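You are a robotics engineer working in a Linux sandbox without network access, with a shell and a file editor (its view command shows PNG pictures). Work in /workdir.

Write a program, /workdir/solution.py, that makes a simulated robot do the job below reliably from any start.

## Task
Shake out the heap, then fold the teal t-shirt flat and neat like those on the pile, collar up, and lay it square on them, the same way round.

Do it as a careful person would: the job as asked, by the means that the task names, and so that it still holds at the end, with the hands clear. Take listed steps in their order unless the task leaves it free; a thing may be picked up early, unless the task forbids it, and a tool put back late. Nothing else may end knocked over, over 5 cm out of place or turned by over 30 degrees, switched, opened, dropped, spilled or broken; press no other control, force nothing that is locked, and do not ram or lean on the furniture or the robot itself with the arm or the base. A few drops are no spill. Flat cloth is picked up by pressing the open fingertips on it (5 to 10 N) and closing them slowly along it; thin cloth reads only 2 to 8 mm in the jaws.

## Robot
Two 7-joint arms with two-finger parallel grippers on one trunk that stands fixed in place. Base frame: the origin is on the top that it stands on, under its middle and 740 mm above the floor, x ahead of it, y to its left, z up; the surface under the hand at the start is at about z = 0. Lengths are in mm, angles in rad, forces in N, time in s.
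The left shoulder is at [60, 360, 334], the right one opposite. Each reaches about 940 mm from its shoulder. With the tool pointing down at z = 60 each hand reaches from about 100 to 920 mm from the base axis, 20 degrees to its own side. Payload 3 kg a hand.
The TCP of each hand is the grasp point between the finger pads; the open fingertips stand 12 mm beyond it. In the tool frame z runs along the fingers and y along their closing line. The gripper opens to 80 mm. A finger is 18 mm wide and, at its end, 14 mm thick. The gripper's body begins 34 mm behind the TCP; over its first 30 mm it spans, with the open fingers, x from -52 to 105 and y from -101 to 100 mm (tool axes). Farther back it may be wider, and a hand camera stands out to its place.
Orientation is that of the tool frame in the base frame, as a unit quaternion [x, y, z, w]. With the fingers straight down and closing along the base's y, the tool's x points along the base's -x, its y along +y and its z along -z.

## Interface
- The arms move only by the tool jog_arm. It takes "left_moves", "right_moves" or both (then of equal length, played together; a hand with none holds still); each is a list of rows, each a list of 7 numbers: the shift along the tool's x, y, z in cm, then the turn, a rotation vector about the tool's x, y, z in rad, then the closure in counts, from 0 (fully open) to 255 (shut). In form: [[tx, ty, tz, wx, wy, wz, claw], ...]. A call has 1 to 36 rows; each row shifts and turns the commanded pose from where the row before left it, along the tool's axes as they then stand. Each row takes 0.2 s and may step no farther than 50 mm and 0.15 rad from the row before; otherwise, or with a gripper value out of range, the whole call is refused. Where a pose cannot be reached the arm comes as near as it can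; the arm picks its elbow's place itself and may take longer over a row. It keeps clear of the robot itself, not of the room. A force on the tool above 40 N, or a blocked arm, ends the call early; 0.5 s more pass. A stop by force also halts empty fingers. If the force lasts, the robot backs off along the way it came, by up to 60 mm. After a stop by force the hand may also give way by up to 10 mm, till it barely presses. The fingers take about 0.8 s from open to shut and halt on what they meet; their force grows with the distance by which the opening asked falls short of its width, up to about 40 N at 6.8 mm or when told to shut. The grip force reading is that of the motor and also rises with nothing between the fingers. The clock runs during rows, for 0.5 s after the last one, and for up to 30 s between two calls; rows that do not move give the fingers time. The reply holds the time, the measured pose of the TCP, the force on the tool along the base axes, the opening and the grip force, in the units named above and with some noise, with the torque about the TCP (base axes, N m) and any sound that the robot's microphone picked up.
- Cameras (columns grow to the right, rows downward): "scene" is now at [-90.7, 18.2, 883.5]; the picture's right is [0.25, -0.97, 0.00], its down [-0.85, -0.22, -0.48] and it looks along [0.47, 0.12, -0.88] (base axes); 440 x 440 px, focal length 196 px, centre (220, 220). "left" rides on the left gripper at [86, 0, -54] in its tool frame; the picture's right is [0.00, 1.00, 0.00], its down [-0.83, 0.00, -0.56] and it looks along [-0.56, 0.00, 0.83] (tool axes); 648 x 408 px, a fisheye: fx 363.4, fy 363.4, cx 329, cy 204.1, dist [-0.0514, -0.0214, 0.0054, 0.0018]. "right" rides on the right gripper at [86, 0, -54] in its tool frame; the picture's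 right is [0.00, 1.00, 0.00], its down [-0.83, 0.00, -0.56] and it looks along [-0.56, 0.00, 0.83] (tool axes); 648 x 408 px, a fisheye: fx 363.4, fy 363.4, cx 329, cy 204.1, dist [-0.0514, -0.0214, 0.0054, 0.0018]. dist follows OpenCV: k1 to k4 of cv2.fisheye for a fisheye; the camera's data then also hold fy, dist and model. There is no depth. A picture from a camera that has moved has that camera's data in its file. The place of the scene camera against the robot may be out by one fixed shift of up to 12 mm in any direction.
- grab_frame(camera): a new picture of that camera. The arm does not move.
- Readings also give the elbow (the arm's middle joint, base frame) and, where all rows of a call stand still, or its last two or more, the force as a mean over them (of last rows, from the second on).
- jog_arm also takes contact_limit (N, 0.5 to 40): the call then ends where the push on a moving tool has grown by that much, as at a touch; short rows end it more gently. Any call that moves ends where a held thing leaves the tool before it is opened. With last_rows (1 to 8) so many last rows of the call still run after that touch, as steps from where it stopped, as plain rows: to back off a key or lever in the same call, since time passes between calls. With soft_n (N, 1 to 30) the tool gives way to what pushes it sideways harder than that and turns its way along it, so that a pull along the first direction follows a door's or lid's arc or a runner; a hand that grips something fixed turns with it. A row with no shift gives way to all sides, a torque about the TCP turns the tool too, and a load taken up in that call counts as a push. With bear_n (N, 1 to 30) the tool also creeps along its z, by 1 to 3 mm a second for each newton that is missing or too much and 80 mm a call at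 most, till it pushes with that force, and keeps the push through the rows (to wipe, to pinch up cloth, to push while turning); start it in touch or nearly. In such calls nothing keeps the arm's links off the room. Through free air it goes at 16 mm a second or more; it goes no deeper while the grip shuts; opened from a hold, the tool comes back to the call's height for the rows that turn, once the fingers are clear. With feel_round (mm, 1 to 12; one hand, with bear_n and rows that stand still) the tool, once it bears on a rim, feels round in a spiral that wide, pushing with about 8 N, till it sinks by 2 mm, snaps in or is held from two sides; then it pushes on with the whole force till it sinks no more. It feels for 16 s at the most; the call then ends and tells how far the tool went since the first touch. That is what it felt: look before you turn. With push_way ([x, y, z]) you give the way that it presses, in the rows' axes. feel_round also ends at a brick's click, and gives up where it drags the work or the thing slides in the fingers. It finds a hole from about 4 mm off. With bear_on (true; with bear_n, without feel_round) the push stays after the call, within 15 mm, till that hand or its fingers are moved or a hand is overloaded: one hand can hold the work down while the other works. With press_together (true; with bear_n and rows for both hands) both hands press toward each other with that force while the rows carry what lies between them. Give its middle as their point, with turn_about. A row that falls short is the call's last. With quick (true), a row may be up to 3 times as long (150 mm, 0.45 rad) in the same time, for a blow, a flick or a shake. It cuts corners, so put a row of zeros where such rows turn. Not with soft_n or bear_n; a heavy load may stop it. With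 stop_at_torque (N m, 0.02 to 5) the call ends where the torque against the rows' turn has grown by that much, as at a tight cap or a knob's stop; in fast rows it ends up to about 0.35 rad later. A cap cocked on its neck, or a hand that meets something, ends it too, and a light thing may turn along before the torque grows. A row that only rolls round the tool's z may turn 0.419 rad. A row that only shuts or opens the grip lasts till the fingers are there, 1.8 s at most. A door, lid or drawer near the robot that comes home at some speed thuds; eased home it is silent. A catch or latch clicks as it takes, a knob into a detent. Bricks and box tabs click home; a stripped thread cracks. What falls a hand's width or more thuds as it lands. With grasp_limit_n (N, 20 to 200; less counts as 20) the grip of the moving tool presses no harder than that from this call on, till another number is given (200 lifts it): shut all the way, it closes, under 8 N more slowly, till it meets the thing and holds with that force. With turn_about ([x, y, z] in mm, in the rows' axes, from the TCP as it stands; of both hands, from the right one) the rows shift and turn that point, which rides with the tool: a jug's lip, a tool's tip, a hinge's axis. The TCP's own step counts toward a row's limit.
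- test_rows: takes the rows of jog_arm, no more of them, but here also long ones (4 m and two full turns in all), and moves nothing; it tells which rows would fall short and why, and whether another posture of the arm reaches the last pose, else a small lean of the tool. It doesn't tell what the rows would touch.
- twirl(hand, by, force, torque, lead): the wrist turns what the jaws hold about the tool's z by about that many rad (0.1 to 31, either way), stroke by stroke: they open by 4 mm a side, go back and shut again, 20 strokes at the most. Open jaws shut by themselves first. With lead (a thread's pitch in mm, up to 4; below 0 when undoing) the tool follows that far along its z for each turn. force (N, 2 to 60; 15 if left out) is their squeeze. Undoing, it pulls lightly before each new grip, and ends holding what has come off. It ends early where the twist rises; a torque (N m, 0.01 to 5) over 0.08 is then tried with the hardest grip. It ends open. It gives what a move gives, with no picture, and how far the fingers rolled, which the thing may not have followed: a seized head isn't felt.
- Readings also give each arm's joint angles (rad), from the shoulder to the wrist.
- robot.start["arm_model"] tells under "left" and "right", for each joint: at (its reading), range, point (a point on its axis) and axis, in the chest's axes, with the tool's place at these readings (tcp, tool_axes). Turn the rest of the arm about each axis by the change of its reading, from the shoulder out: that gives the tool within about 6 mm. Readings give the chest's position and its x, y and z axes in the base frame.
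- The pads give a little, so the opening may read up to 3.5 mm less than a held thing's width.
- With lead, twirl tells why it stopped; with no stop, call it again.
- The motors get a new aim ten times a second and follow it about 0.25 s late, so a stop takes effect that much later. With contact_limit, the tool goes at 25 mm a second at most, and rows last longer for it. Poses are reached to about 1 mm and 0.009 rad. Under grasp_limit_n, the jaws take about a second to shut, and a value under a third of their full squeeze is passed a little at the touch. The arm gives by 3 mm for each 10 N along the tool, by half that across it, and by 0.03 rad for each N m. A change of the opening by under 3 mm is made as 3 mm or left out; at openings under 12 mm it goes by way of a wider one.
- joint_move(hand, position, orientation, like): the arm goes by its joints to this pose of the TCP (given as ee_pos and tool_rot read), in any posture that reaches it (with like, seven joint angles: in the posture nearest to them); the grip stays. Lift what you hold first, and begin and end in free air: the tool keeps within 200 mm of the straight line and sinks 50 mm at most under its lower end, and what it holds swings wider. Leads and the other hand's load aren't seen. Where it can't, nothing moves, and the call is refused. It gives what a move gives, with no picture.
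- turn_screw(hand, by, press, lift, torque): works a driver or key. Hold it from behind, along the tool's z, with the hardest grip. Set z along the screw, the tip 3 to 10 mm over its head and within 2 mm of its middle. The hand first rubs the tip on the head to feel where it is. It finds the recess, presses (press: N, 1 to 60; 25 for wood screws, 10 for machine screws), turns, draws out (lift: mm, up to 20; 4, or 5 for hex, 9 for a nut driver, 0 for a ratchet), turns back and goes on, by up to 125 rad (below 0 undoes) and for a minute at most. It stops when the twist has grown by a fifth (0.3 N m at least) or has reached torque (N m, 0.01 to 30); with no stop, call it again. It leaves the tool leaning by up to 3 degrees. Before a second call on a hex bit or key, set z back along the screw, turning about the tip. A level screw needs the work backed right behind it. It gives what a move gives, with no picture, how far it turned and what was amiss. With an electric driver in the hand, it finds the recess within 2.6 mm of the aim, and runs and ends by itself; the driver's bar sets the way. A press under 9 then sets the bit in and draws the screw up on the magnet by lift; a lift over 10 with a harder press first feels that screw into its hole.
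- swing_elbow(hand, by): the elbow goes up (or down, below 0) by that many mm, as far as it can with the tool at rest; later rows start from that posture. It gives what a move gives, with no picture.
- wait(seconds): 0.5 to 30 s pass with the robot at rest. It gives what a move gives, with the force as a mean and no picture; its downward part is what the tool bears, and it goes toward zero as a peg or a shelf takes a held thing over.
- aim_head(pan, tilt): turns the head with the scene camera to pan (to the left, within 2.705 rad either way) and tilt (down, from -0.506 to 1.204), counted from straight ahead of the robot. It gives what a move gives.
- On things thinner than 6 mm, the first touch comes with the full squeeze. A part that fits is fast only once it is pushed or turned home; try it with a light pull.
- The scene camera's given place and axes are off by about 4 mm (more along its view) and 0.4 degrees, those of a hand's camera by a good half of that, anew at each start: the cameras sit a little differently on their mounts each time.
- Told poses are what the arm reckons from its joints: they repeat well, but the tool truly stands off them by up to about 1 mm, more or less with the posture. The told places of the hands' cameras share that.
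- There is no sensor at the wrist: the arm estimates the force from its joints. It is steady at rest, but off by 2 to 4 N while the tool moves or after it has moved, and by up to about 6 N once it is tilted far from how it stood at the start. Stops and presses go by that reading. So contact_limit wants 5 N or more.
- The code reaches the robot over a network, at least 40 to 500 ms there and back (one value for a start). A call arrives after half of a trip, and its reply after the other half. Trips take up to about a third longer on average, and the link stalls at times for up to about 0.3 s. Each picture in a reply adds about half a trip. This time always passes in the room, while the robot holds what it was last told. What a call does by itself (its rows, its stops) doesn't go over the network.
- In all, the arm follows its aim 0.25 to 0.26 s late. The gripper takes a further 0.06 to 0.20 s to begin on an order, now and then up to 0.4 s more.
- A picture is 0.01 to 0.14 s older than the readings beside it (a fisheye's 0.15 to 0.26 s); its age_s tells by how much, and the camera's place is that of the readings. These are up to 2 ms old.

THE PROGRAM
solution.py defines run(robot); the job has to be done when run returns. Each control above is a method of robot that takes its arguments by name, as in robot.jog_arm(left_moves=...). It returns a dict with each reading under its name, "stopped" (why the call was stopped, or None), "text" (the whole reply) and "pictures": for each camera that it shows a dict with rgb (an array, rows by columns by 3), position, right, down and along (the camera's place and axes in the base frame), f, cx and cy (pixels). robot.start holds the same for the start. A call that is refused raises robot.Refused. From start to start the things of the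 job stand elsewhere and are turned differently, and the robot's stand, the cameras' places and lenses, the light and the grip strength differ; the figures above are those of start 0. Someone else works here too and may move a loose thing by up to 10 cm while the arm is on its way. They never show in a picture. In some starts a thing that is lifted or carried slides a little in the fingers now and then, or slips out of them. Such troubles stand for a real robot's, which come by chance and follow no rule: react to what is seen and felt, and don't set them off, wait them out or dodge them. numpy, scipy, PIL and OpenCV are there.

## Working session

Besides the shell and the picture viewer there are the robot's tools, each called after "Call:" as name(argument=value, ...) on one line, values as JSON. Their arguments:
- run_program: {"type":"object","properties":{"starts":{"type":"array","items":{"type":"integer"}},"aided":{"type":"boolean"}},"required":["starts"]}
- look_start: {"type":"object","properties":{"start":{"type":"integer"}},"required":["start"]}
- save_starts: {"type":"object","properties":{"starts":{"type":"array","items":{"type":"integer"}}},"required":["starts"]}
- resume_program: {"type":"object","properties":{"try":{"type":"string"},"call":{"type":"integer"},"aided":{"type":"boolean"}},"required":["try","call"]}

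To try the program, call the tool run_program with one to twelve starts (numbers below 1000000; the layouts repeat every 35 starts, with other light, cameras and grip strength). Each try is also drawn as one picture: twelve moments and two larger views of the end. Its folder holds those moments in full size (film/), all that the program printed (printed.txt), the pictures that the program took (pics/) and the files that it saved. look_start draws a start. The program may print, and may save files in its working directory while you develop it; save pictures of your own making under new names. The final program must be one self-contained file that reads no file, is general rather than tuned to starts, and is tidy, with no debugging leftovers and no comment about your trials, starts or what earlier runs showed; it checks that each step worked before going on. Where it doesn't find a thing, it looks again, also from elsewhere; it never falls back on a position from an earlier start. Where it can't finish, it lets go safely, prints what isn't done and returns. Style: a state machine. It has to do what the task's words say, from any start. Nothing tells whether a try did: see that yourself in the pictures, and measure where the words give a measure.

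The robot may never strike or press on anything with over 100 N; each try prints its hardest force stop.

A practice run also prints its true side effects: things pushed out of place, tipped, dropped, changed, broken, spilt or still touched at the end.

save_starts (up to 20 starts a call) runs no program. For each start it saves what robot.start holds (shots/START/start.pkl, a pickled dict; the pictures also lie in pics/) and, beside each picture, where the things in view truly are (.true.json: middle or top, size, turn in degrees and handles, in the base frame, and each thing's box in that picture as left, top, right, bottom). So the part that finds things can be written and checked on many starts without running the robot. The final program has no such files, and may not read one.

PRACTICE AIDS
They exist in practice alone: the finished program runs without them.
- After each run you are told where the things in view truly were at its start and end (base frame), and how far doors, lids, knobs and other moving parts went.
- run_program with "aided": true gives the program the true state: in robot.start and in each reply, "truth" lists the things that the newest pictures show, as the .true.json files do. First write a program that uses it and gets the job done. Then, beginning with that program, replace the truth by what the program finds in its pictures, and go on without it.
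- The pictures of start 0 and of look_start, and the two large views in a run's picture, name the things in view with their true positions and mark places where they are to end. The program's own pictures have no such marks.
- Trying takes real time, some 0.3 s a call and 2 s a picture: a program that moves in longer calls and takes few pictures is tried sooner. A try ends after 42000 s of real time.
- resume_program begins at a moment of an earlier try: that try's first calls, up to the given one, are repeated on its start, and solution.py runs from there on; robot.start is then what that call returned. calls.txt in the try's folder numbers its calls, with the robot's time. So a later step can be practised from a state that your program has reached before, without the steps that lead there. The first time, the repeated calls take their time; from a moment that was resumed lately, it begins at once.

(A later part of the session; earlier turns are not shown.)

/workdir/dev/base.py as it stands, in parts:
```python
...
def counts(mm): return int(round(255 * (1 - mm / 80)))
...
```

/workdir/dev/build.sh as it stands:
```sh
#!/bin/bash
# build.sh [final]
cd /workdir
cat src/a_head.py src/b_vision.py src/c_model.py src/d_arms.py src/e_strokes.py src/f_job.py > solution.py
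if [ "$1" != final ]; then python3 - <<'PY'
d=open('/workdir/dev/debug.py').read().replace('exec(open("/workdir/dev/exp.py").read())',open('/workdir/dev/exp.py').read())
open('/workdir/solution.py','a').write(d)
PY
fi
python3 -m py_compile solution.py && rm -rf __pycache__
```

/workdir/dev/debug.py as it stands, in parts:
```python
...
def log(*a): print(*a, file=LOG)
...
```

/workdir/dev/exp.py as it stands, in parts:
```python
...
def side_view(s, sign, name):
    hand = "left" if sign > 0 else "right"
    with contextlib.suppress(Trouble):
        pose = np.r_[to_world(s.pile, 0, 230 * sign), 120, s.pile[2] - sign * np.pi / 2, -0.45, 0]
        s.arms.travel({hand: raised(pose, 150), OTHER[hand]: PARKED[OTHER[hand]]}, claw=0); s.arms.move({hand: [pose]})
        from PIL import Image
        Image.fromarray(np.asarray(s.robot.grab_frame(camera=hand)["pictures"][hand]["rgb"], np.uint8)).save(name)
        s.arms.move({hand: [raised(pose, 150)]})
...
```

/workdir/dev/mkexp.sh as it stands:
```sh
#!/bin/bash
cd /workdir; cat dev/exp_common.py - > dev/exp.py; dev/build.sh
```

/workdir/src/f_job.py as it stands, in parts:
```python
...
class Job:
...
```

```bash
cd /workdir && sed -n 1,360p src/f_job.py
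```

```text
# ---------------------------------------------------------------- the job
# Outlines of one half of the shirt: (along, across, how far that point has to lie inside the table's edge).

LINE_OUTLINE = [(10, 0, 20), (50, 90, 20), (180, 90, 0), (320, 60, 0)]
SPREAD_OUTLINE = [(0, 0, 35), (0, 160, 35), (150, 160, 0), (300, 215, -20), (330, 100, -20), (330, 0, -20)]
FLAT_OUTLINE = [(0, 0, 10), (0, 160, 15), (125, 160, -10), (ARMPIT, 195, -15), (*CUFF, -10), (380, 160, -15),
                (BODY_LENGTH, 50, -15), (BODY_LENGTH, 0, -15)]
HOPELESS = -65


class Job:
    def __init__(self, robot):
        self.robot = robot
        self.arms = Arms(robot, self.above_pile)
        self.pile = None          # frame: its middle, pointing from the collar to the fold
        self.pile_print = None    # the middle of the print, in that frame
        self.home = None          # where the pile belongs, while its board is slid aside
        self.aside = None         # where the pile is still to be slid to make room
        self.table = self.room = None
        self.places = None        # frames where the shirt can be folded, and their scores
        self.where = None         # about where the shirt is
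        self.cloth = None         # the last look at it
        self.spread_at = None     # the frame at which it has just been spread
        self.frame = None         # its frame, once it lies flat
        self.folded = []          # the sides that are folded in
        self.packet = None        # frame and width of the folded shirt
        self.next_tip = None      # where to pick it up next, if that is known
        self.tip_way = 0.0        # the way in which the tip pointed that one hand holds
        self.counts = collections.Counter()
        self.shunned = []         # pinches after which something went wrong
        self.last_check = self.survey
        self.missing, self.trouble = "the shirt is not folded", "none"

    # ------------------------------------------------------------ looking

    def above_pile(self, points):
        """How far points of a hand are clear of the table and the pile, counted double."""
        if self.pile is None:
            return 2 * points[..., 2]
        return 2 * np.maximum(beside(self.pile, PILE_SIZE, points), points[..., 2] - PILE_TOP + 4)

    def room_at(self, points):
        return self.table.sample(self.room, points)

    def photograph(self, centre, height):
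        """A picture from above a place, by a hand that holds nothing."""
        arms, options = self.arms, []
        free = [hand for hand in HANDS if not arms.holds(hand)]
        for hand, yaw, lower, aside, back in itertools.product(free, (0, 0.4, -0.4), (0, 60, 120), (0, 80, 160), (0, 100)):
            pose = np.array([centre[0] + 25 - back, centre[1] + aside * SIDE[hand], height - lower, yaw, 0.45 - back / height, 0])
            pose[:3] -= CAMERA_MOUNT @ tool_axes(pose)
            other = OTHER[hand]
            balls, slack = arm_shape(hand, pose, self.above_pile)
            others, _ = arm_shape(other, PARKED[other] if other in free else arms.pose[other], self.above_pile)
            cost = 10 * abs(yaw) + (lower + aside + 2 * back) / 8 + norm(pose[:3] - arms.pose[hand][:3]) / 200
            options.append((min(slack, clearance(balls, others), ENOUGH) - cost, hand, pose))
        _, hand, pose = max(options, key=lambda option: option[0])
        with contextlib.suppress(FellShort):
            arms.travel({h: pose if h == hand else PARKED[h] for h in free}, claw=0)
        if len(free) == 2:
            arms.straighten(free)
        return self.robot.grab_frame(camera=hand)["pictures"][hand]

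    def overview(self):
        """The whole table in the scene camera, with the arms out of the way."""
        self.arms.travel(PARKED, claw=0)
        self.robot.aim_head(pan=0.0, tilt=0.95)
        return [self.robot.grab_frame(camera="scene")["pictures"]["scene"]]

    def shirt_in(self, cameras, centre, reach, step=2.0):
        """The largest piece of teal that is not the pile, or None."""
        plan = Plan(cameras, centre, reach, 5.0, step)
        corners = box(self.pile, *np.add(PILE_SIZE, 24))
        hidden = [corners]
        for camera in cameras:
            eye = np.asarray(camera["position"])
            hidden.append(eye[:2] + (corners - eye[:2]) * (eye[2] - 5) / (eye[2] - PILE_TOP))
        pile = plan.inside(cv2.convexHull(np.vstack(hidden).astype(np.float32))[:, 0])
        blobs = plan.blobs(plan.teal & ~pile & (self.room_at(plan.points) > -150), 2500)
        return Cloth(plan, blobs[0]) if blobs else None

    def look(self, height=600, whole=True):
        """Look at the shirt; again from elsewhere if it is not, or not wholly, in the picture."""
        cameras, centre = [], self.where
        for _ in range(3):
            cameras.append(self.photograph(centre, height))
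            cloth = self.shirt_in(cameras, self.where, 430)
            if cloth is None:
                if not whole:
                    break
                afar = self.shirt_in(self.overview(), (400, 0), 800, 5.0)
                if afar is None:
                    break
                cameras, centre, self.where = [], afar.middle, afar.middle
                continue
            cut = cloth.mask & cloth.plan.grown(~cloth.plan.seen, 6)
            if not whole or not cut.any():
                break
            centre = (cloth.middle + cloth.plan.points[cut].mean(0)) / 2
        if cloth is None:
            raise Trouble("the shirt is not to be seen")
        self.cloth, self.where = cloth, (cloth.outline.min(0) + cloth.outline.max(0)) / 2
        return cloth

    def look_at_pile(self, near, top):
        """From above a place: the outline of the nearest pile and the middle of the print on it, or None."""
        camera = self.photograph(near, 450)
        plan = Plan([camera], near, 300, top - 12, 1.5)
        blobs = [plan.hull(blob) for blob in plan.blobs(plan.teal, 12000)]
        blob = min(blobs, key=lambda blob: norm(plan.points[blob].mean(0) - near), default=None)
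        if blob is None or plan.area(plan.print_on(blob)) < 1500:
            return None
        return plan.outline(blob), plan.points[plan.print_on(blob)].mean(0)

    def find_pile(self, near, top=PILE_TOP, leeway=15):
        """Measure the pile, if it is about there and of its size; tell whether it was."""
        for _ in range(2):
            sight = self.look_at_pile(near, top)
            if sight is None:
                return False
            outline, gears = sight
            near = outline.mean(0)
            frame, *size = fit_box(outline, bearing(gears - near))
            if abs(np.subtract(size, PILE_SIZE)).max() < leeway:
                self.pile, self.pile_print = frame, to_frame(frame, gears)
                return True
        return False

    # ------------------------------------------------------------ choosing places and hands

    def fit(self, frames, outline):
        """Above 0 for frames at which an outline lies well on the table and clear of the pile, else below."""
        outline = np.r_[outline, np.add(outline[1:], outline[:-1]) / 2]
        along, across, margin = np.r_[outline, outline * (1, -1, 1)].T
        points = to_world(frames[:, None], along, across)
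        inner = to_world(frames[:, None], along, across / 3)
        room = np.minimum(self.room_at(points) - margin, beside(self.pile, PILE_SIZE, np.array([points, inner])).min(0) - 35)
        return (np.interp(room.min(-1), (-1000, 0, 35), (-1000, 0, 12)) + 0.8 * np.minimum(room - 30, 0).mean(-1)
                - 0.03 * norm(points.mean(1) - (420, 0)))

    def choose(self, paths, bonus=0, least=-15, **options):
        """The best candidate among strokes, as its number and the poses of the hands that take part."""
        scores, poses = best_hold(paths, self.above_pile, shunned=self.shunned, **options)
        best = np.argmax(scores + bonus)
        if scores[best] < least:
            raise OutOfReach("the arms cannot reach")
        return best, {hand: way[best] for hand, way in poses.items() if not np.isnan(way[best]).any()}

    def pile_wanted(self, packet=None, outline=None):
        """Where the pile has to be for both hands to lay the shirt on it: where it is, or more to its right."""
        shifts, slants = np.array([(0, 0), *itertools.product(range(40, 440, 20), (0, MOST_SLANT))]).T
        piles = slid(self.pile, -shifts, slants)
        paths = [path[:, 6:] for path in carry_strokes(piles, piles)] if packet is None else carry_strokes(packet, piles)
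        scores = np.minimum(best_hold(paths, lambda points: 2 * points[..., 2], hands=HANDS)[0], 18)
        scores[1:] -= 6 + 8 * self.counts["pushes"] - np.minimum(self.room_at(piles[1:, :2]) - 100, 0)
        if packet is not None:
            struck = np.array([beside(board_under(pile), BOARD_SIZE, outline).min() < 8 for pile in piles[1:]])
            scores[1:][np.logical_or.accumulate(struck.reshape(-1, 2)).ravel()] = -np.inf
        return piles[np.argmax(scores - 0.04 * shifts - 25 * slants)]

    def folding_slack(self, frames):
        """How well the arms reach every fold of a shirt that lies flat at these frames."""
        length, width = PACKET_SIZE
        fold = BODY_LENGTH - length
        pile = self.pile_wanted()
        carry = carry_strokes(np.c_[to_world(frames, fold, 0), frames[:, 2]], pile)
        packet = to_world(frames[:, None], np.linspace(fold, BODY_LENGTH, 5).repeat(2), np.tile((0.5, -0.5), 5) * width)
        scores = [np.minimum(2 * beside(board_under(pile), BOARD_SIZE, packet).min(-1) - 40, ENOUGH),
                  best_hold([path[:, 1:8] for path in carry], self.above_pile, hands=HANDS)[0],
                  best_hold(half_strokes(frames, [(10, 66), (10, -66)], fold), self.above_pile)[0] + 8]
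        for sign in (1, -1):
            scores.append(best_hold(side_strokes(frames, sign, (14, 146), (330, 205)), self.above_pile, side_turns(sign))[0])
        return np.min(scores, 0) + 0.05 * (np.sum(scores, 0) - len(scores) * ENOUGH)

    def hem_slack(self, frames):
        """How well the arms can lay a shirt out by its hem at these frames."""
        stops = ((BODY_LENGTH + 20, 480), (230, 230), (14, 22))
        paths = [stroke(*[(to_world(frames, along, across), height, frames[:, 2]) for along, height in stops])
                 for across in (146, -146)]
        return best_hold(paths, self.above_pile)[0]

    def find_places(self):
        """Where the shirt can be laid flat so that every fold is in reach."""
        def arms_for(frames):
            slack = np.minimum(self.hem_slack(frames), self.folding_slack(frames))
            return np.minimum(slack, 5 + slack / 2)

        frames, scores = search(lambda frames: self.fit(frames, FLAT_OUTLINE) - 2 * abs(frames[:, 2] - self.pile[2]),
                                arms_for, self.pile[2] + np.radians(np.arange(-90, 91, 10)))
        good = scores > scores[0] - 12
        self.places = frames[good], scores[good]
        return scores[0]

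    def room_wanted(self):
        """Where to slide the pile first if the table is too tight for folding, else None."""
        pile, aside = self.pile, None
        score = self.find_places()
        for farther in slid(pile, np.arange(40, 210, 10)):
            if self.room_at(box(farther, *PILE_SIZE)).min() < -15 or board_push(farther, pile, HANDS)[0] < 5:
                break
            aside = farther
        if score > -8 or aside is None:
            return None
        places, self.pile = self.places, aside
        gain = self.find_places() - score
        self.places, self.pile = places, pile
        return aside if gain > 8 else None

    def hem_corner(self, sign):
        """Where to pinch the hem's corner on one side, in the shirt's frame."""
        local = to_frame(self.frame, self.cloth.outline)
        local = local[local[:, 0] < 120]
        return local[np.argmax(sign * local[:, 1] - local[:, 0])] + (4, -14 * sign)

    def sleeve_tip(self, sign):
        """The middle of the outermost piece of outline of one sleeve, in the shirt's frame."""
        local = to_frame(self.frame, self.cloth.outline)
        local = local[local[:, 0] > ARMPIT - 40]
        return local[sign * local[:, 1] > (sign * local[:, 1]).max() - 22].mean(0)

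    def shorter_sleeve(self):
        return min(map(self.sleeve_tip, (1, -1)), key=lambda tip: abs(tip[1]))

    def edges(self, sign, along):
        return self.cloth.side(self.frame, sign, along)

    def too_wide(self, sign):
        """By how much a folded side lies too far out, at places along the part that will be on top."""
        along = np.arange(170, 370, 10)
        return self.edges(sign, along) - np.polyval(FOLDED_SIDE, along)

    # ------------------------------------------------------------ moves that several states share

    def lay(self, stops, hanging, step=46.0):
        """Lift the cloth by the first way points until it hangs still, lay it out and let go."""
        self.arms.move(part(stops, 0, hanging), step=step, rest=3)
        self.arms.check_hold(stops)
        self.arms.move(part(stops, hanging, -2), step=step)
        self.arms.check_hold(stops)
        self.arms.let_go(part(stops, -2))

    def flip(self, stops, opening):
        self.arms.pinch(stops, opening)
        self.arms.move(part(stops, 2, -2), step=32.0)
        self.arms.check_hold(stops)
        self.arms.let_go(part(stops, -2))

    def slide_board(self, goal):
        """Push the board with a free hand until the pile is at this frame."""
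        arms = self.arms
        free = [hand for hand in HANDS if not arms.holds(hand)]
        score, hand, poses = board_push(self.pile, goal, free)
        if score < -40:
            raise OutOfReach("the pile's board is out of reach")
        arms.travel({h: poses[0] if h == hand else PARKED[h] for h in free}, claw=0)
        arms.move({hand: poses[1:2]}, step=30.0)
        arms.move({hand: poses[2:3]}, step=6.0)
        if self.home is None:
            self.home = self.pile
        arms.move({hand: poses[3:4]}, step=12.0, rest=1)
        self.pile = goal
        arms.move({hand: poses[4:]}, step=25.0)

    def hold_high(self, hand, place):
        """Let the shirt hang free from one hand, as near above a place as the arm likes."""
        held = self.arms.pose[hand]
        places = place + np.array(list(itertools.product((0, 60, -60), repeat=2)))
        closing = held[3] + np.pi / 2 + bearing(places - SHOULDER[hand][:2]) - bearing(held[:2] - SHOULDER[hand][:2])
        path = stroke((held[:2], held[2] + 200, held[3] + np.pi / 2), (held[:2], 520, held[3] + np.pi / 2), (places, 560, closing))
        self.arms.move(self.choose([path], -0.1 * norm(places - place), -60, hands=[hand], held=self.arms.pose)[1])
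        self.arms.check_hold([hand])

    # ------------------------------------------------------------ states: shaking out

    def survey(self):
        """Find the pile, the heap and the free part of the table."""
        self.table = plan = Plan(self.overview(), (400, 0), 800, 0.0, 5.0)
        blobs = [blob for blob in plan.blobs(plan.teal, 8000) if 100 < plan.points[blob].mean(0)[0] < 800][:2]
        blobs.sort(key=lambda blob: -plan.area(plan.print_on(plan.hull(blob))))
        for pile, heap in itertools.permutations(blobs, 2):
            if self.find_pile(plan.points[pile].mean(0)):
                self.where = plan.points[heap].mean(0)
                self.room = find_room(plan, heap, beside(board_under(self.pile), BOARD_SIZE, plan.points) < 20)
                self.aside = self.room_wanted()
                if self.aside is None and self.places[1][0] < HOPELESS:
                    raise OutOfReach("the table has no room for folding that the arms can reach")
                return self.pick_up
        raise Trouble("the heap and the pile are not both to be seen")

    def pick_up(self):
        """Pinch the tip that sticks out farthest."""
        self.last_check = self.pick_up
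        cloth = self.look()
        reach = norm(cloth.outline - cloth.middle) + np.minimum(self.room_at(cloth.outline), 0)
        if self.next_tip is not None:
            reach += 100 * (norm(cloth.outline - self.next_tip) < 60)
            self.next_tip = None
        hand = "right" if self.pile[1] > 0 else "left"
        for _ in range(4):
            tip, way = cloth.tip(reach)
            grip = (tip - 22 * way)[None]
            path = stroke((grip, 170, bearing(way)), (grip, PRESS, bearing(way)), (grip, 330, bearing(way)))
            for hands in ([hand], [OTHER[hand]]):
                with contextlib.suppress(OutOfReach):
                    self.arms.pinch(self.choose([path], least=0, turns=[(0, 0.5, -0.5)], hands=hands)[1], 40)
                    self.tip_way = bearing(way)
                    return self.shake if self.aside is None else self.make_room
            reach[norm(cloth.outline - tip) < 60] = -np.inf
        raise OutOfReach("no tip of the shirt is in reach")

    def make_room(self):
        """Hold the shirt up with one hand and slide the pile's board out of the way with the other."""
        arms = self.arms
        hand = next(hand for hand in HANDS if arms.holds(hand))
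        yaw, goal, self.aside = arms.pose[hand][3], self.aside, None
        self.hold_high(hand, to_world(self.pile, 0, -460))
        self.tip_way += arms.pose[hand][3] - yaw
        self.slide_board(goal)
        self.find_pile(self.pile[:2])
        self.find_places()
        return self.shake

    def shake(self):
        """Shake the shirt out from one hand and draw it along the table, so that its far tip shows."""
        arms = self.arms
        self.counts["regrips"] = 0
        hand = next(hand for hand in HANDS if arms.holds(hand))
        held = arms.pose[hand]
        closing = self.tip_way + wrap(held[3] + np.pi / 2 - self.tip_way, np.pi)

        def draw(frames):
            along = closing + wrap(frames[:, 2] + np.pi - closing)
            return stroke((held[:2], max(held[2], 250), closing), (frames[:, :2], 610, along), (frames[:, :2], 480, along),
                          (to_world(frames, 200, 0), 305, along), (to_world(frames, 400, 0), 130, along))

        def arms_for(frames):
            line = draw(frames)
            tip = stroke(*[(to_world(frames, 60, across), PRESS, frames[:, 2]) for across in (0, -80, 0, 80, 0)])
            drawn = best_hold([line], self.above_pile, hands=[hand], held=arms.pose)[0]
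            met = best_hold([line[:, [-1] * 5], tip], self.above_pile, [[0], (0, 0.6, -0.6)], [hand, OTHER[hand]])[0]
            return np.minimum(drawn, met) - 8 * abs(wrap(frames[:, 2] - SIDE[hand] * np.pi / 2))

        self.last_check = self.pick_up
        frames, _ = search(lambda frames: self.fit(frames, LINE_OUTLINE), arms_for,
                           SIDE[hand] * np.pi / 2 + np.radians(np.arange(-60, 61, 15)))
        way = self.choose([draw(frames[:1])], hands=[hand], held=arms.pose)[1][hand]
        arms.travel({OTHER[hand]: PARKED[OTHER[hand]]}, claw=0)
        arms.move({hand: way[:2]})
        arms.jerk([hand], 70)
        arms.check_hold([hand])
        arms.move({hand: way[2:]})
        self.where = to_world(frames[0], 100, 0)
        return self.take_far_tip

    def take_far_tip(self):
        """Pinch the tip farthest from the holding hand, on its slimmer side: a sleeve rather than the hem."""
        arms = self.arms
        holder = next(hand for hand in HANDS if arms.holds(hand))
```

```bash
cd /workdir && sed -n 360,700p src/f_job.py
```

```text
        holder = next(hand for hand in HANDS if arms.holds(hand))
        hand, held = OTHER[holder], arms.pose[holder]
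        cloth = self.look(430, whole=False)
        line = np.r_[held[:2], bearing(cloth.middle - held[:2])]
        along, across = to_frame(line, cloth.outline).T
        line[:2], _ = cloth.tip(along - 0.3 * abs(across))
        if norm(line[:2] - held[:2]) < 300:  # it hangs short, so it is held somewhere in the middle
            arms.release([holder])
            self.next_tip = line[:2]
            return self.pick_up
        sign = min((1, -1), key=lambda sign: cloth.side(line, sign, (-60, -75, -90)).sum())
        grip = to_world(line, -20, sign * np.clip(cloth.side(line, sign, [-20]) - 12, 0, 25))
        path = stroke((grip, CLEAR, line[2]), (grip, PRESS + 2, line[2]))
        kept = stroke(*[(held[None, :2], held[2], held[3] + np.pi / 2)] * 2)
        _, stops = self.choose([kept, path], turns=[[0], (0, 0.6, -0.6)], hands=[holder, hand])
        arms.pinch({hand: stops[hand]}, 40)
        return self.spread

    def spread(self):
        """Stretch the shirt between both hands, shake it so that it unrolls, and lay it down."""
        arms = self.arms
        grips = [arms.pose[hand][:2] for hand in HANDS]
        closing = [arms.pose[hand][3] + np.pi / 2 for hand in HANDS]
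        wanted = self.places[0][0, 2] + np.pi
        span = min(1.2 * norm(arms.pose["left"][:3] - arms.pose["right"][:3]), CUFF_SPAN) / 2

        def strokes(frames):
            return [path[:, 2:] for path in lay_strokes(frames, grips, closing, 380, (-27, 320, span), (310, 35, span - 5))]

        def arms_for(frames):
            corners = [stroke((to_world(frames, 14, across), PRESS, frames[:, 2])) for across in (-146, 146)]
            return np.minimum(best_hold(strokes(frames), self.above_pile, hands=HANDS, held=arms.pose)[0],
                              best_hold(corners, self.above_pile, hem_turns(), HANDS)[0]) - 15 * abs(wrap(frames[:, 2] - wanted))

        frames, _ = search(lambda frames: self.fit(frames, SPREAD_OUTLINE), arms_for, wanted + np.radians(np.arange(-60, 61, 10)))
        self.last_check, self.where, self.counts["turnovers"] = self.assess, to_world(frames[0], 170, 0), 0
        _, stops = self.choose(strokes(frames[:1]), hands=HANDS, held=arms.pose)
        arms.move(part(stops, 0, 4))
        arms.pull_taut(10)
        arms.move(part(stops, 3, 4))
        arms.jerk(HANDS, 110)
        self.lay(part(stops, 3), 1)
        self.spread_at = frames[0]
        return self.assess

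    def assess(self):
        """See how far the shirt lies open, and go on from there."""
        self.last_check, self.folded, self.counts["tucks"] = self.assess, [], 0
        cloth, turnovers = self.look(), self.counts["turnovers"]
        frame, misfit = cloth.find_hem()
        if misfit > 8:
            return self.regrip if self.spread_at is not None and self.counts["regrips"] < 2 else self.pick_up
        self.frame = frame
        collar = cloth.collar(self.frame)[:, 0].max()
        shoulders = cloth.end(self.frame, 1, (-130, -90, 90, 130)) - collar + (47, 27, 27, 47)
        sleeve = abs(self.shorter_sleeve()[1])
        short = max(BODY_LENGTH - 10 - collar, -shoulders.min(), 2.5 * misfit)
        again = self.turn_over if turnovers < 5 + cloth.print_shows else self.pick_up
        if cloth.print_shows or short > 16 + turnovers or sleeve < BODY_WIDTH / 2 + 3:
            return again
        if self.folding_slack(self.frame[None]) < min(-15, self.places[1][0] - 20) - 4 * turnovers:
            return again
        self.spread_at = None
        if sleeve < CUFF[1] - 26:
            return (self.brush_sleeve, self.draw_sleeve, self.brush_sleeve, again)[min(self.counts["draws"], 3)]
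        return self.fold_side

    def brush_sleeve(self):
        """Brush out a cuff that lies folded back on its sleeve."""
        arms = self.arms
        self.counts["draws"] += 1
        _, stops = self.choose([brush_stroke(self.frame[None], np.sign(self.shorter_sleeve()[1]))])
        arms.travel({hand: stops[hand][0] if hand in stops else PARKED[hand] for hand in HANDS}, claw_for(36))
        arms.move(part(stops, 1, 2), step=20.0, rest=1)
        arms.move(part(stops, 2, 3), step=14.0)
        arms.move(part(stops, 3))
        return self.assess

    def draw_sleeve(self):
        """Lift a sleeve off a cuff that lies folded under it, and draw it out."""
        self.counts["draws"] += 1
        along, across = self.shorter_sleeve()
        sign = np.sign(across)
        path = flip_stroke(self.frame[None], (along, across - 4 * sign), (CUFF[0], sign * (CUFF[1] - 10)), np.pi / 2, 28, 6)
        self.flip(self.choose([path], turns=[(0, 0.6, -0.6)])[1], 26)
        return self.assess

    def regrip(self):
        """The two grips were not both sleeves: pair the tip that hung lowest with the one that belongs to it."""
        cloth = self.cloth
        along, across = to_frame(self.spread_at, cloth.outline).T
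        self.spread_at = None
        self.counts["regrips"] += 1
        lowest = cloth.tip(-along)
        ends = [cloth.tip(sign * across + 0.7 * along) for sign in (1, -1)]
        if along.min() > 135:
            return self.pick_up
        if not cloth.is_cuff(lowest[0]):
            other = min(ends, key=lambda end: abs(norm(end[0] - lowest[0]) - 0.88 * BODY_WIDTH))
            middle, line = (lowest[0] + other[0]) / 2, bearing(lowest[0] - other[0])
            self.frame = np.r_[middle, line + np.pi / 2 * np.sign(wrap(bearing(cloth.middle - middle) - line))]
            return self.turn_over
        other = max(ends, key=lambda end: norm(end[0] - lowest[0]))
        paths = [stroke(*(((tip - 18 * way)[None], height, bearing(way)) for height in (CLEAR, PRESS))) for tip, way in (lowest, other)]
        try:
            _, stops = self.choose(paths, least=0, turns=[(0, 0.6, -0.6)] * 2)
        except OutOfReach:
            return self.pick_up
        self.arms.pinch(stops, 40)
        return self.spread

    def turn_over(self):
        """Hang the shirt from its hem and lay it out on its other face: chest down at a place for folding."""
        self.spread_at = None
        grips = [to_world(self.frame, *self.hem_corner(sign)) for sign in (1, -1)]
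        chest_up = self.cloth.print_shows or not self.counts["turnovers"]
        frames, scores = self.places
        reachable = best_hold(turn_over_strokes(frames, grips, self.frame[2]), self.above_pile, hem_turns())[0] > -15
        if chest_up and reachable.any():
            frames, scores = frames[reachable], scores[reachable]
        else:
            wanted = frames[0, 2] + (0 if chest_up else np.pi)

            def arms_for(frames):
                slack = best_hold(turn_over_strokes(frames, grips, self.frame[2]), self.above_pile, hem_turns())[0]
                return np.minimum(slack, 25) - 25 * abs(wrap(frames[:, 2] - wanted))

            frames, scores = search(lambda frames: self.fit(frames, FLAT_OUTLINE), arms_for,
                                    self.frame[2] + np.radians(np.arange(80, 281, 10)))
            frames, scores = frames[:1], scores[:1]
        try:
            best, stops = self.choose(turn_over_strokes(frames, grips, self.frame[2]), 3 * scores, turns=hem_turns())
        except OutOfReach:
            return self.pick_up
        self.arms.pinch(stops, 30)
        self.counts["turnovers"] += 1
        self.counts["draws"] = 0
        self.where = to_world(frames[best], BODY_LENGTH / 2, 0)
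        self.lay(part(stops, 2), 4)
        return self.assess

    # ------------------------------------------------------------ states: folding

    def fold_side(self):
        """Fold one side of the body in, with its sleeve."""
        frame = self.frame
        sign = -self.folded[0] if self.folded else 1 if to_frame(frame, self.pile[:2])[1] > 0 else -1
        sleeve = self.sleeve_tip(sign) * (1, sign) - (0, 8)
        corner = 16, np.median(self.edges(sign, (40, 50, 60))) - 13
        wider = np.clip(-0.6 * np.median(self.too_wide(-sign)), -10, 10) if self.folded else 4
        strokes = side_strokes(frame[None], sign, corner, sleeve, wider, 10)
        self.flip(self.choose(strokes, turns=side_turns(sign))[1], 36)
        self.folded.append(sign)
        return self.check_sides

    def check_sides(self):
        """See that the folded sides are straight and that no sleeve sticks out."""
        self.last_check = self.check_sides
        cloth = self.look()
        sides = {-self.folded[0]: OPEN_SIDE} if len(self.folded) == 1 else dict.fromkeys((1, -1), FOLDED_SIDE)
        self.frame = cloth.squared(self.frame, sides)
        errors = [self.too_wide(sign) for sign in self.folded]
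        if np.percentile(np.abs([*errors, sum(errors)]), 75, axis=1).max() > 20:
            return self.assess
        if cloth.collar(self.frame)[:, 0].max() < BODY_LENGTH - 45:
            return self.assess
        if self.stray() is not None:
            return self.tuck if self.counts["tucks"] < 4 else self.assess
        return self.fold_half if len(self.folded) == 2 else self.fold_side

    def stray(self):
        """The point of a sleeve that sticks out past a folded side, or None."""
        along = np.arange(200, 370, 4)
        for sign in self.folded:
            edges = self.edges(sign, along)
            if edges.max() > np.median(self.edges(sign, np.arange(120, 230, 10))) + 17:
                return along[edges > edges.max() - 3].mean(), sign * edges.max()
        return None

    def tuck(self):
        """Turn a stray sleeve in."""
        self.counts["tucks"] += 1
        along, across = self.stray()
        path = flip_stroke(self.frame[None], (along, across - 7 * np.sign(across)), (along, 25 * np.sign(across)), 0, 48, 8)
        path[:, 1, 2] += 4
        self.flip(self.choose([path], turns=[(0, 0.4, -0.4)])[1], 30)
        return self.check_sides

    def fold_half(self):
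        """Fold the hem up to the shoulders."""
        cloth, frame = self.cloth, self.frame
        crease = cloth.collar(frame)[:, 0].max() - PACKET_SIZE[0]
        corners = [sign * (np.median(self.edges(sign, (25, 35, 45))) - 17) for sign in (1, -1)]
        paths = half_strokes(frame[None], [(cloth.end(frame, -1, [across])[0] + 10, across) for across in corners], crease, 14)
        for path in paths:
            path[:, 1, 2] += 3
        self.flip(self.choose(paths, turns=[(0, 0.4, -0.4)] * 2)[1], 42)
        self.where = to_world(frame, crease + PACKET_SIZE[0] / 2, 0)
        return self.check_packet

    def check_packet(self):
        """Measure the pile anew, and see that the folded shirt is of its size."""
        self.last_check = self.check_packet
        if not self.find_pile(self.pile[:2]):
            raise Trouble("the pile is not to be seen")
        cloth = self.look(450)
        frame, *size = fit_box(cloth.outline, self.frame[2])
        if abs(np.subtract(size, PILE_SIZE)).max() > 25:
            return self.pick_up
        self.frame = frame
        fold = np.median(cloth.end(frame, -1, np.arange(-70, 71, 10)))
        left, right = (np.median(self.edges(sign, fold + np.arange(20, 50, 5))) for sign in (1, -1))
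        self.packet = np.r_[to_world(frame, fold, (left - right) / 2), frame[2]], left + right
        self.missing = "the folded shirt is not on the pile"
        return self.bring_pile

    # ------------------------------------------------------------ states: onto the pile

    def bring_pile(self):
        """Slide the pile's board nearer, unless both hands reach over it."""
        goal = self.pile_wanted(self.packet[0], self.cloth.outline)
        if np.allclose(goal, self.pile):
            return self.carry
        self.counts["pushes"] += 1
        self.slide_board(goal)
        return self.check_packet

    def carry(self):
        """Lift the folded shirt by the corners of its fold and lay it on the pile, chest up."""
        frame, width = self.packet
        _, stops = self.choose(carry_strokes(frame[None], self.pile[None], width), least=-30, hands=HANDS)
        self.arms.pinch(stops, 60)
        self.last_check = self.check_pile
        self.lay(part(stops, 2), 5, 30.0)
        self.counts["carries"] += 1
        self.counts["pushes"] = 0
        return self.check_pile

    def fault_on_pile(self):
        """What is wrong with the shirt on the pile, or None."""
        prints = []
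        for sign in (1, -1):  # what droops over a side shows only from straight above that side
            sight = self.look_at_pile(to_world(self.pile, -70, sign * PILE_SIZE[1] / 2), PILE_TOP + 24)
            if sight is None:
                return "the shirt does not lie chest up on the pile"
            outline, gears = (to_frame(self.pile, points) for points in sight)
            if abs(outline[:, 0]).max() > PILE_SIZE[0] / 2 + 21 or (sign * outline[:, 1]).max() > PILE_SIZE[1] / 2 + 17:
                return "the shirt sticks out over the pile's edge"
            prints.append(gears)
        if abs(np.mean(prints, 0) - self.pile_print).max() > 22:
            return "the shirt does not lie square on the pile"
        return None

    def check_pile(self):
        """See that the shirt has left the table and lies square on the pile, with nothing sticking out."""
        self.last_check = self.check_pile
        astray = self.shirt_in(self.overview(), (400, 0), 800, 5.0)
        if astray is not None and astray.area > 12000:
            self.where, self.missing = astray.middle, "the shirt is not folded"
            return self.pick_up
        self.missing = self.fault_on_pile()
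        if self.missing and self.counts["carries"] < 3:
            return self.take_off
        return self.return_pile

    def take_off(self):
        """Take the shirt off the pile by its collar, to begin anew."""
        self.where = self.pile[:2]
        grip = to_world(self.pile[None], -60, 0)
        path = stroke((grip, PILE_TOP + CLEAR, self.pile[2]), (grip, PILE_TOP + 36, self.pile[2]))
        self.arms.pinch(self.choose([path], turns=[(0, np.pi / 2)])[1], 40)
        self.tip_way, self.missing = self.pile[2] + np.pi, "the shirt is not folded"
        return self.shake

    def return_pile(self):
        """Slide the board back to where it was, and take the hands away."""
        self.last_check = self.return_pile
        if self.home is not None and abs(to_frame(self.pile, self.home[:2])[1]) > 20:
            self.slide_board(self.home)
            self.find_pile(self.home[:2], PILE_TOP + 24, 30)
            return self.return_pile
        self.home = None
        self.arms.travel(PARKED, claw=0)
        return None

    # ------------------------------------------------------------ states: when something goes wrong

    def recover(self):
        """Keep one hand's hold if the cloth hangs from it; else open the hands, lift them clear and look again."""
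        arms = self.arms
        self.counts["troubles"] += 1
        self.shunned.append(arms.last_pinch)
        arms.last_pinch = {}
        holder = next((hand for hand in HANDS if arms.holds(hand) and arms.pose[hand][2] > 200), None)
        if holder and self.counts["troubles"] % 3:
            arms.release([OTHER[holder]])
            self.tip_way = arms.pose[holder][3] + np.pi / 2
            return self.shake
        arms.release(HANDS)
        for hand in HANDS:
            arms.go_upright(hand, PARKED[hand])
        if self.last_check in (self.assess, self.check_sides, self.check_packet) and not self.counts["troubles"] % 3:
            return self.pick_up
        return self.last_check

    def give_up(self):
        self.last_check = self.give_up
        self.arms.release(HANDS)
        return self.return_pile

    def work(self, state, most_steps, most_troubles):
        """Run the states from this one on; tell whether they came to their end."""
        self.counts["troubles"] = 0
        for _ in range(most_steps):
            try:
                state = state()
            except (Trouble, self.robot.Refused) as trouble:
                state, self.trouble = self.recover, str(trouble)
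            if state is None or self.counts["troubles"] > most_troubles:
                break
        return state is None


def run(robot):
    job = Job(robot)
    if not job.work(job.survey, MOST_STEPS, MOST_TROUBLES):
        job.work(job.give_up, 8, 2)
    if job.missing:
        print(f"Not done: {job.missing}. Last trouble: {job.trouble}.")
    if job.home is not None:
        print("Not done: the pile's board is not back in its place.")
```

```bash
cd /workdir && dev/mkexp.sh <<'E'
_fop = Job.fault_on_pile
def fault_on_pile(s):
    r = _fop(s); log("   fault", r)
    side_view(s, -1, "side_%d.png" % s.counts["carries"])
    return r
Job.fault_on_pile = fault_on_pile
def stop(job, state, history): return job.arms.reading["time"] > 620 and state.__name__ in ("pick_up", "turn_over", "regrip", "take_off") or job.counts["troubles"] > 6
E
cat dev/mock.py | head -80; (time timeout 550 python3 dev/mock.py 31 13 11 21) 2>&1 | tail -30
```

```text
"""Kinematic stand-in with synthetic pictures, to catch program errors before a real try."""
import sys, os, pickle, json, runpy, inspect, numpy as np, cv2
sys.path.insert(0,'/workdir/dev')
from kin import *
import geo
SG={'left':1,'right':1}
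class Refused(Exception): pass
def W(F,pts):
    pts=np.array(pts,float); c,s=np.cos(F[2]),np.sin(F[2]); return F[:2]+pts@np.array([[c,s],[-s,c]])
def sym(h): return list(h)+[(a,-b) for a,b in h[::-1]]
HALF=[(0,156),(250,156),(250,195),(325,225),(385,150),(412,70),(432,50),(418,0)]
FOLDED=[(0,84),(405,96),(412,70),(432,50),(418,0)]
class Mock:
    Refused=Refused
    def __init__(s,i):
        s.start=pickle.load(open(f'/workdir/shots/{i}/start.pkl','rb'))
        T=json.load(open(f'/workdir/shots/{i}/pics/000_scene.true.json'))['things']
        P=[t for t in T if t['name'].startswith('folded')]
        s.pile=np.array([*P[0]['centre'][:2],np.radians(P[0]['yaw']-90)]) if P else np.array([312,175,0.0])
        if os.path.exists(f'/workdir/ov/{i}.pkl'): s.start['pictures']['scene']=pickle.load(open(f'/workdir/ov/{i}.pkl','rb'))
        s.bg=geo.top(s.start['pictures']['scene'],-300,1100,-900,900,res=2)
        f=s.bg.astype(float); m=cv2.dilate(((f[...,1]-f[...,0])>0.12*(f[...,1]+f[...,0])).astype(np.uint8),np.ones((15,15),np.uint8))
        c=T[0]['centre']; q=s.px(np.array(c[:2])); wood=np.median(s.bg[q[1]+70:q[1]+90,q[0]-20:q[0]+20].reshape(-1,3),0)
        k=np.zeros_like(m); cv2.circle(k,tuple(map(int,q)),95,1,-1); s.bg[(m>0)&(k>0)]=wood
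        cv2.fillPoly(s.bg,[s.px(W(s.pile,sym([(-160,150),(165,150)])))],tuple(map(int,wood)))
        tip=np.array(T[0]['own_corners'][2][:2]); F=np.r_[c[:2],np.arctan2(*(tip-c[:2])[::-1])]
        s.shirt=W(F,[(130,0),(70,70),(0,85),(-100,40),(-90,-50),(0,-85),(70,-60)])
        s.p={h:np.array(s.start[h+'_ee_pos']) for h in ('left','right')}
        s.r={h:Rot.from_quat(s.start[h+'_tool_rot']) for h in s.p}
        s.q={h:np.array(s.start[h+'_joint angles']) for h in s.p}
        s.w={h:80. for h in s.p}; s.t=0; s.sides=[]; s.onpile=False
    def px(s,p): return np.stack([(900-p[...,1])/2,(1100-p[...,0])/2],-1).round().astype(np.int32)
    def reply(s):
        d=dict(s.start); d['time']=round(s.t,1); d['pictures']={}
        for h in s.p:
            d[h+'_ee_pos']=s.p[h].round(1).tolist(); d[h+'_tool_rot']=s.r[h].as_quat().tolist(); d[h+'_width']=round(s.w[h]); d[h+'_joint angles']=s.q[h].tolist(); d[h+'_force']=[0,0,7]
        return d
    def jog_arm(s,left_moves=None,right_moves=None,quick=False,**kw):
        if 'contact_limit' in kw:
            h='left' if left_moves else 'right'; s.p[h]=s.p[h]-(0,0,5); return dict(s.reply(),stopped=f'stopped in row 3 ({h} hand): the force on the tool changed')
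        if left_moves and right_moves: assert len(left_moves)==len(right_moves)
        for h,m in (('left',left_moves),('right',right_moves)):
            if not m: continue
            assert 1<=len(m)<=36; n=len(m); json.dumps(m); bad=0
            for row in m:
                k=3 if quick else 1
                assert np.linalg.norm(row[:3])<=5*k+1e-6 and np.linalg.norm(row[3:6])<=0.15*k+1e-6 and 0<=row[6]<=255,row
                s.p[h]=s.p[h]+s.r[h].apply(np.array(row[:3])*10); s.r[h]=s.r[h]*Rot.from_rotvec(row[3:6]); s.w[h]=max(3.,80*(1-row[6]/255))
                s.q[h],e,a=ik(h,s.p[h],s.r[h],s.q[h],it=12)
                if e>8 or a>0.05: bad=(s.p[h].round(),round(e),round(a,2),s.q[h].round(2))
            if bad: print('!!! SHORT',h,bad)
        pinching=any(m and m[-1][6]==255 and m[0][6]<255 for m in (left_moves,right_moves))
        for fr in inspect.stack():
            L=fr.frame.f_locals; fn=fr.function
            if fn=='shake' and 'frames' in L: s.shirt=W(L['frames'][0],[(55,0),(110,60),(300,70),(400,10),(300,-60),(110,-70)])
            if fn=='spread' and 'frames' in L: s.shirt=W(L['frames'][0],sym([(0,156),(250,156),(260,215),(330,230),(345,50)]))
            if fn=='turn_over' and 'best' in L: s.F=L['frames'][L['best']]; s.shirt=W(s.F,sym(HALF)); s.sides=[]
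            if fn=='fold_side' and 'sign' in L and pinching and L['sign'] not in s.sides:
                s.sides.append(L['sign']); a,b=(FOLDED if k in s.sides else HALF for k in (1,-1)); s.shirt=W(s.F,list(a)+[(x,-y) for x,y in b[::-1]])
            if fn=='fold_half' and pinching: s.shirt=W(s.F,sym([(206,90)]+FOLDED[1:]))
            if fn=='slide_board' and 'poses' in L and np.linalg.norm(s.p[L['hand']]-L['poses'][3][:3])<3: s.pile[:2]=L['goal'][:2]
            if fn=='carry' and pinching: s.shirt=None
        s.t+=0.2*n+0.8
        return s.reply()
    def grab_frame(s,camera):
        s.t+=0.3
        c=dict(s.start['pictures'][camera])
        if camera!='scene':
            R=s.r[camera]; c.update(position=s.p[camera]+R.apply([86,0,-54]),right=R.apply([0,1,0]),down=R.apply([-.83,0,-.558]),along=R.apply([-.558,0,.83]))
        im=s.bg.copy(); eye=np.array(c['position']); up=lambda p,z: eye[:2]+(p-eye[:2])*eye[2]/(eye[2]-z)
        if s.shirt is not None: cv2.fillPoly(im,[s.px(up(s.shirt,5))],(45,115,120))
        z=40 if s.shirt is not None else 62
        cv2.fillPoly(im,[s.px(up(W(s.pile,sym([(-111,45),(-92,91),(108,91)])),z))],(45,115,120))
        cv2.circle(im,tuple(map(int,s.px(up(W(s.pile,[(50,-12)])[0],z+11)))),20,(220,160,50),-1)
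        H,Wd=c['rgb'].shape[:2]; u,v=np.meshgrid((np.arange(Wd)-c['cx'])/c['f'],(np.arange(H)-c['cy'])/c.get('fy',c['f']))
        if camera!='scene':
            td=np.hypot(u,v)+1e-9; t=td.copy(); k=c['dist']
            for _ in range(8): t=td/(1+k[0]*t**2+k[1]*t**4+k[2]*t**6+k[3]*t**8)
            u,v=u/td*np.tan(t),v/td*np.tan(t)
        d=u[...,None]*np.array(c['right'])+v[...,None]*np.array(c['down'])+np.array(c['along'])
31: pick_up spread turn_over fold_side fold_side fold_half carry return_pile
13: pick_up make_room spread turn_over fold_side fold_side fold_half carry return_pile return_pile
11: !the table has no room for folding that t !the table has no room for folding that t !the table has no room for folding that t !the table has no room for folding that t !the table has no room for folding that t !the table has no room for folding that t !the table has no room for folding that t
21: pick_up make_room spread turn_over fold_side fold_side fold_half carry return_pile return_pile

real	2m39.305s
user	2m35.926s
sys	0m1.906s
```

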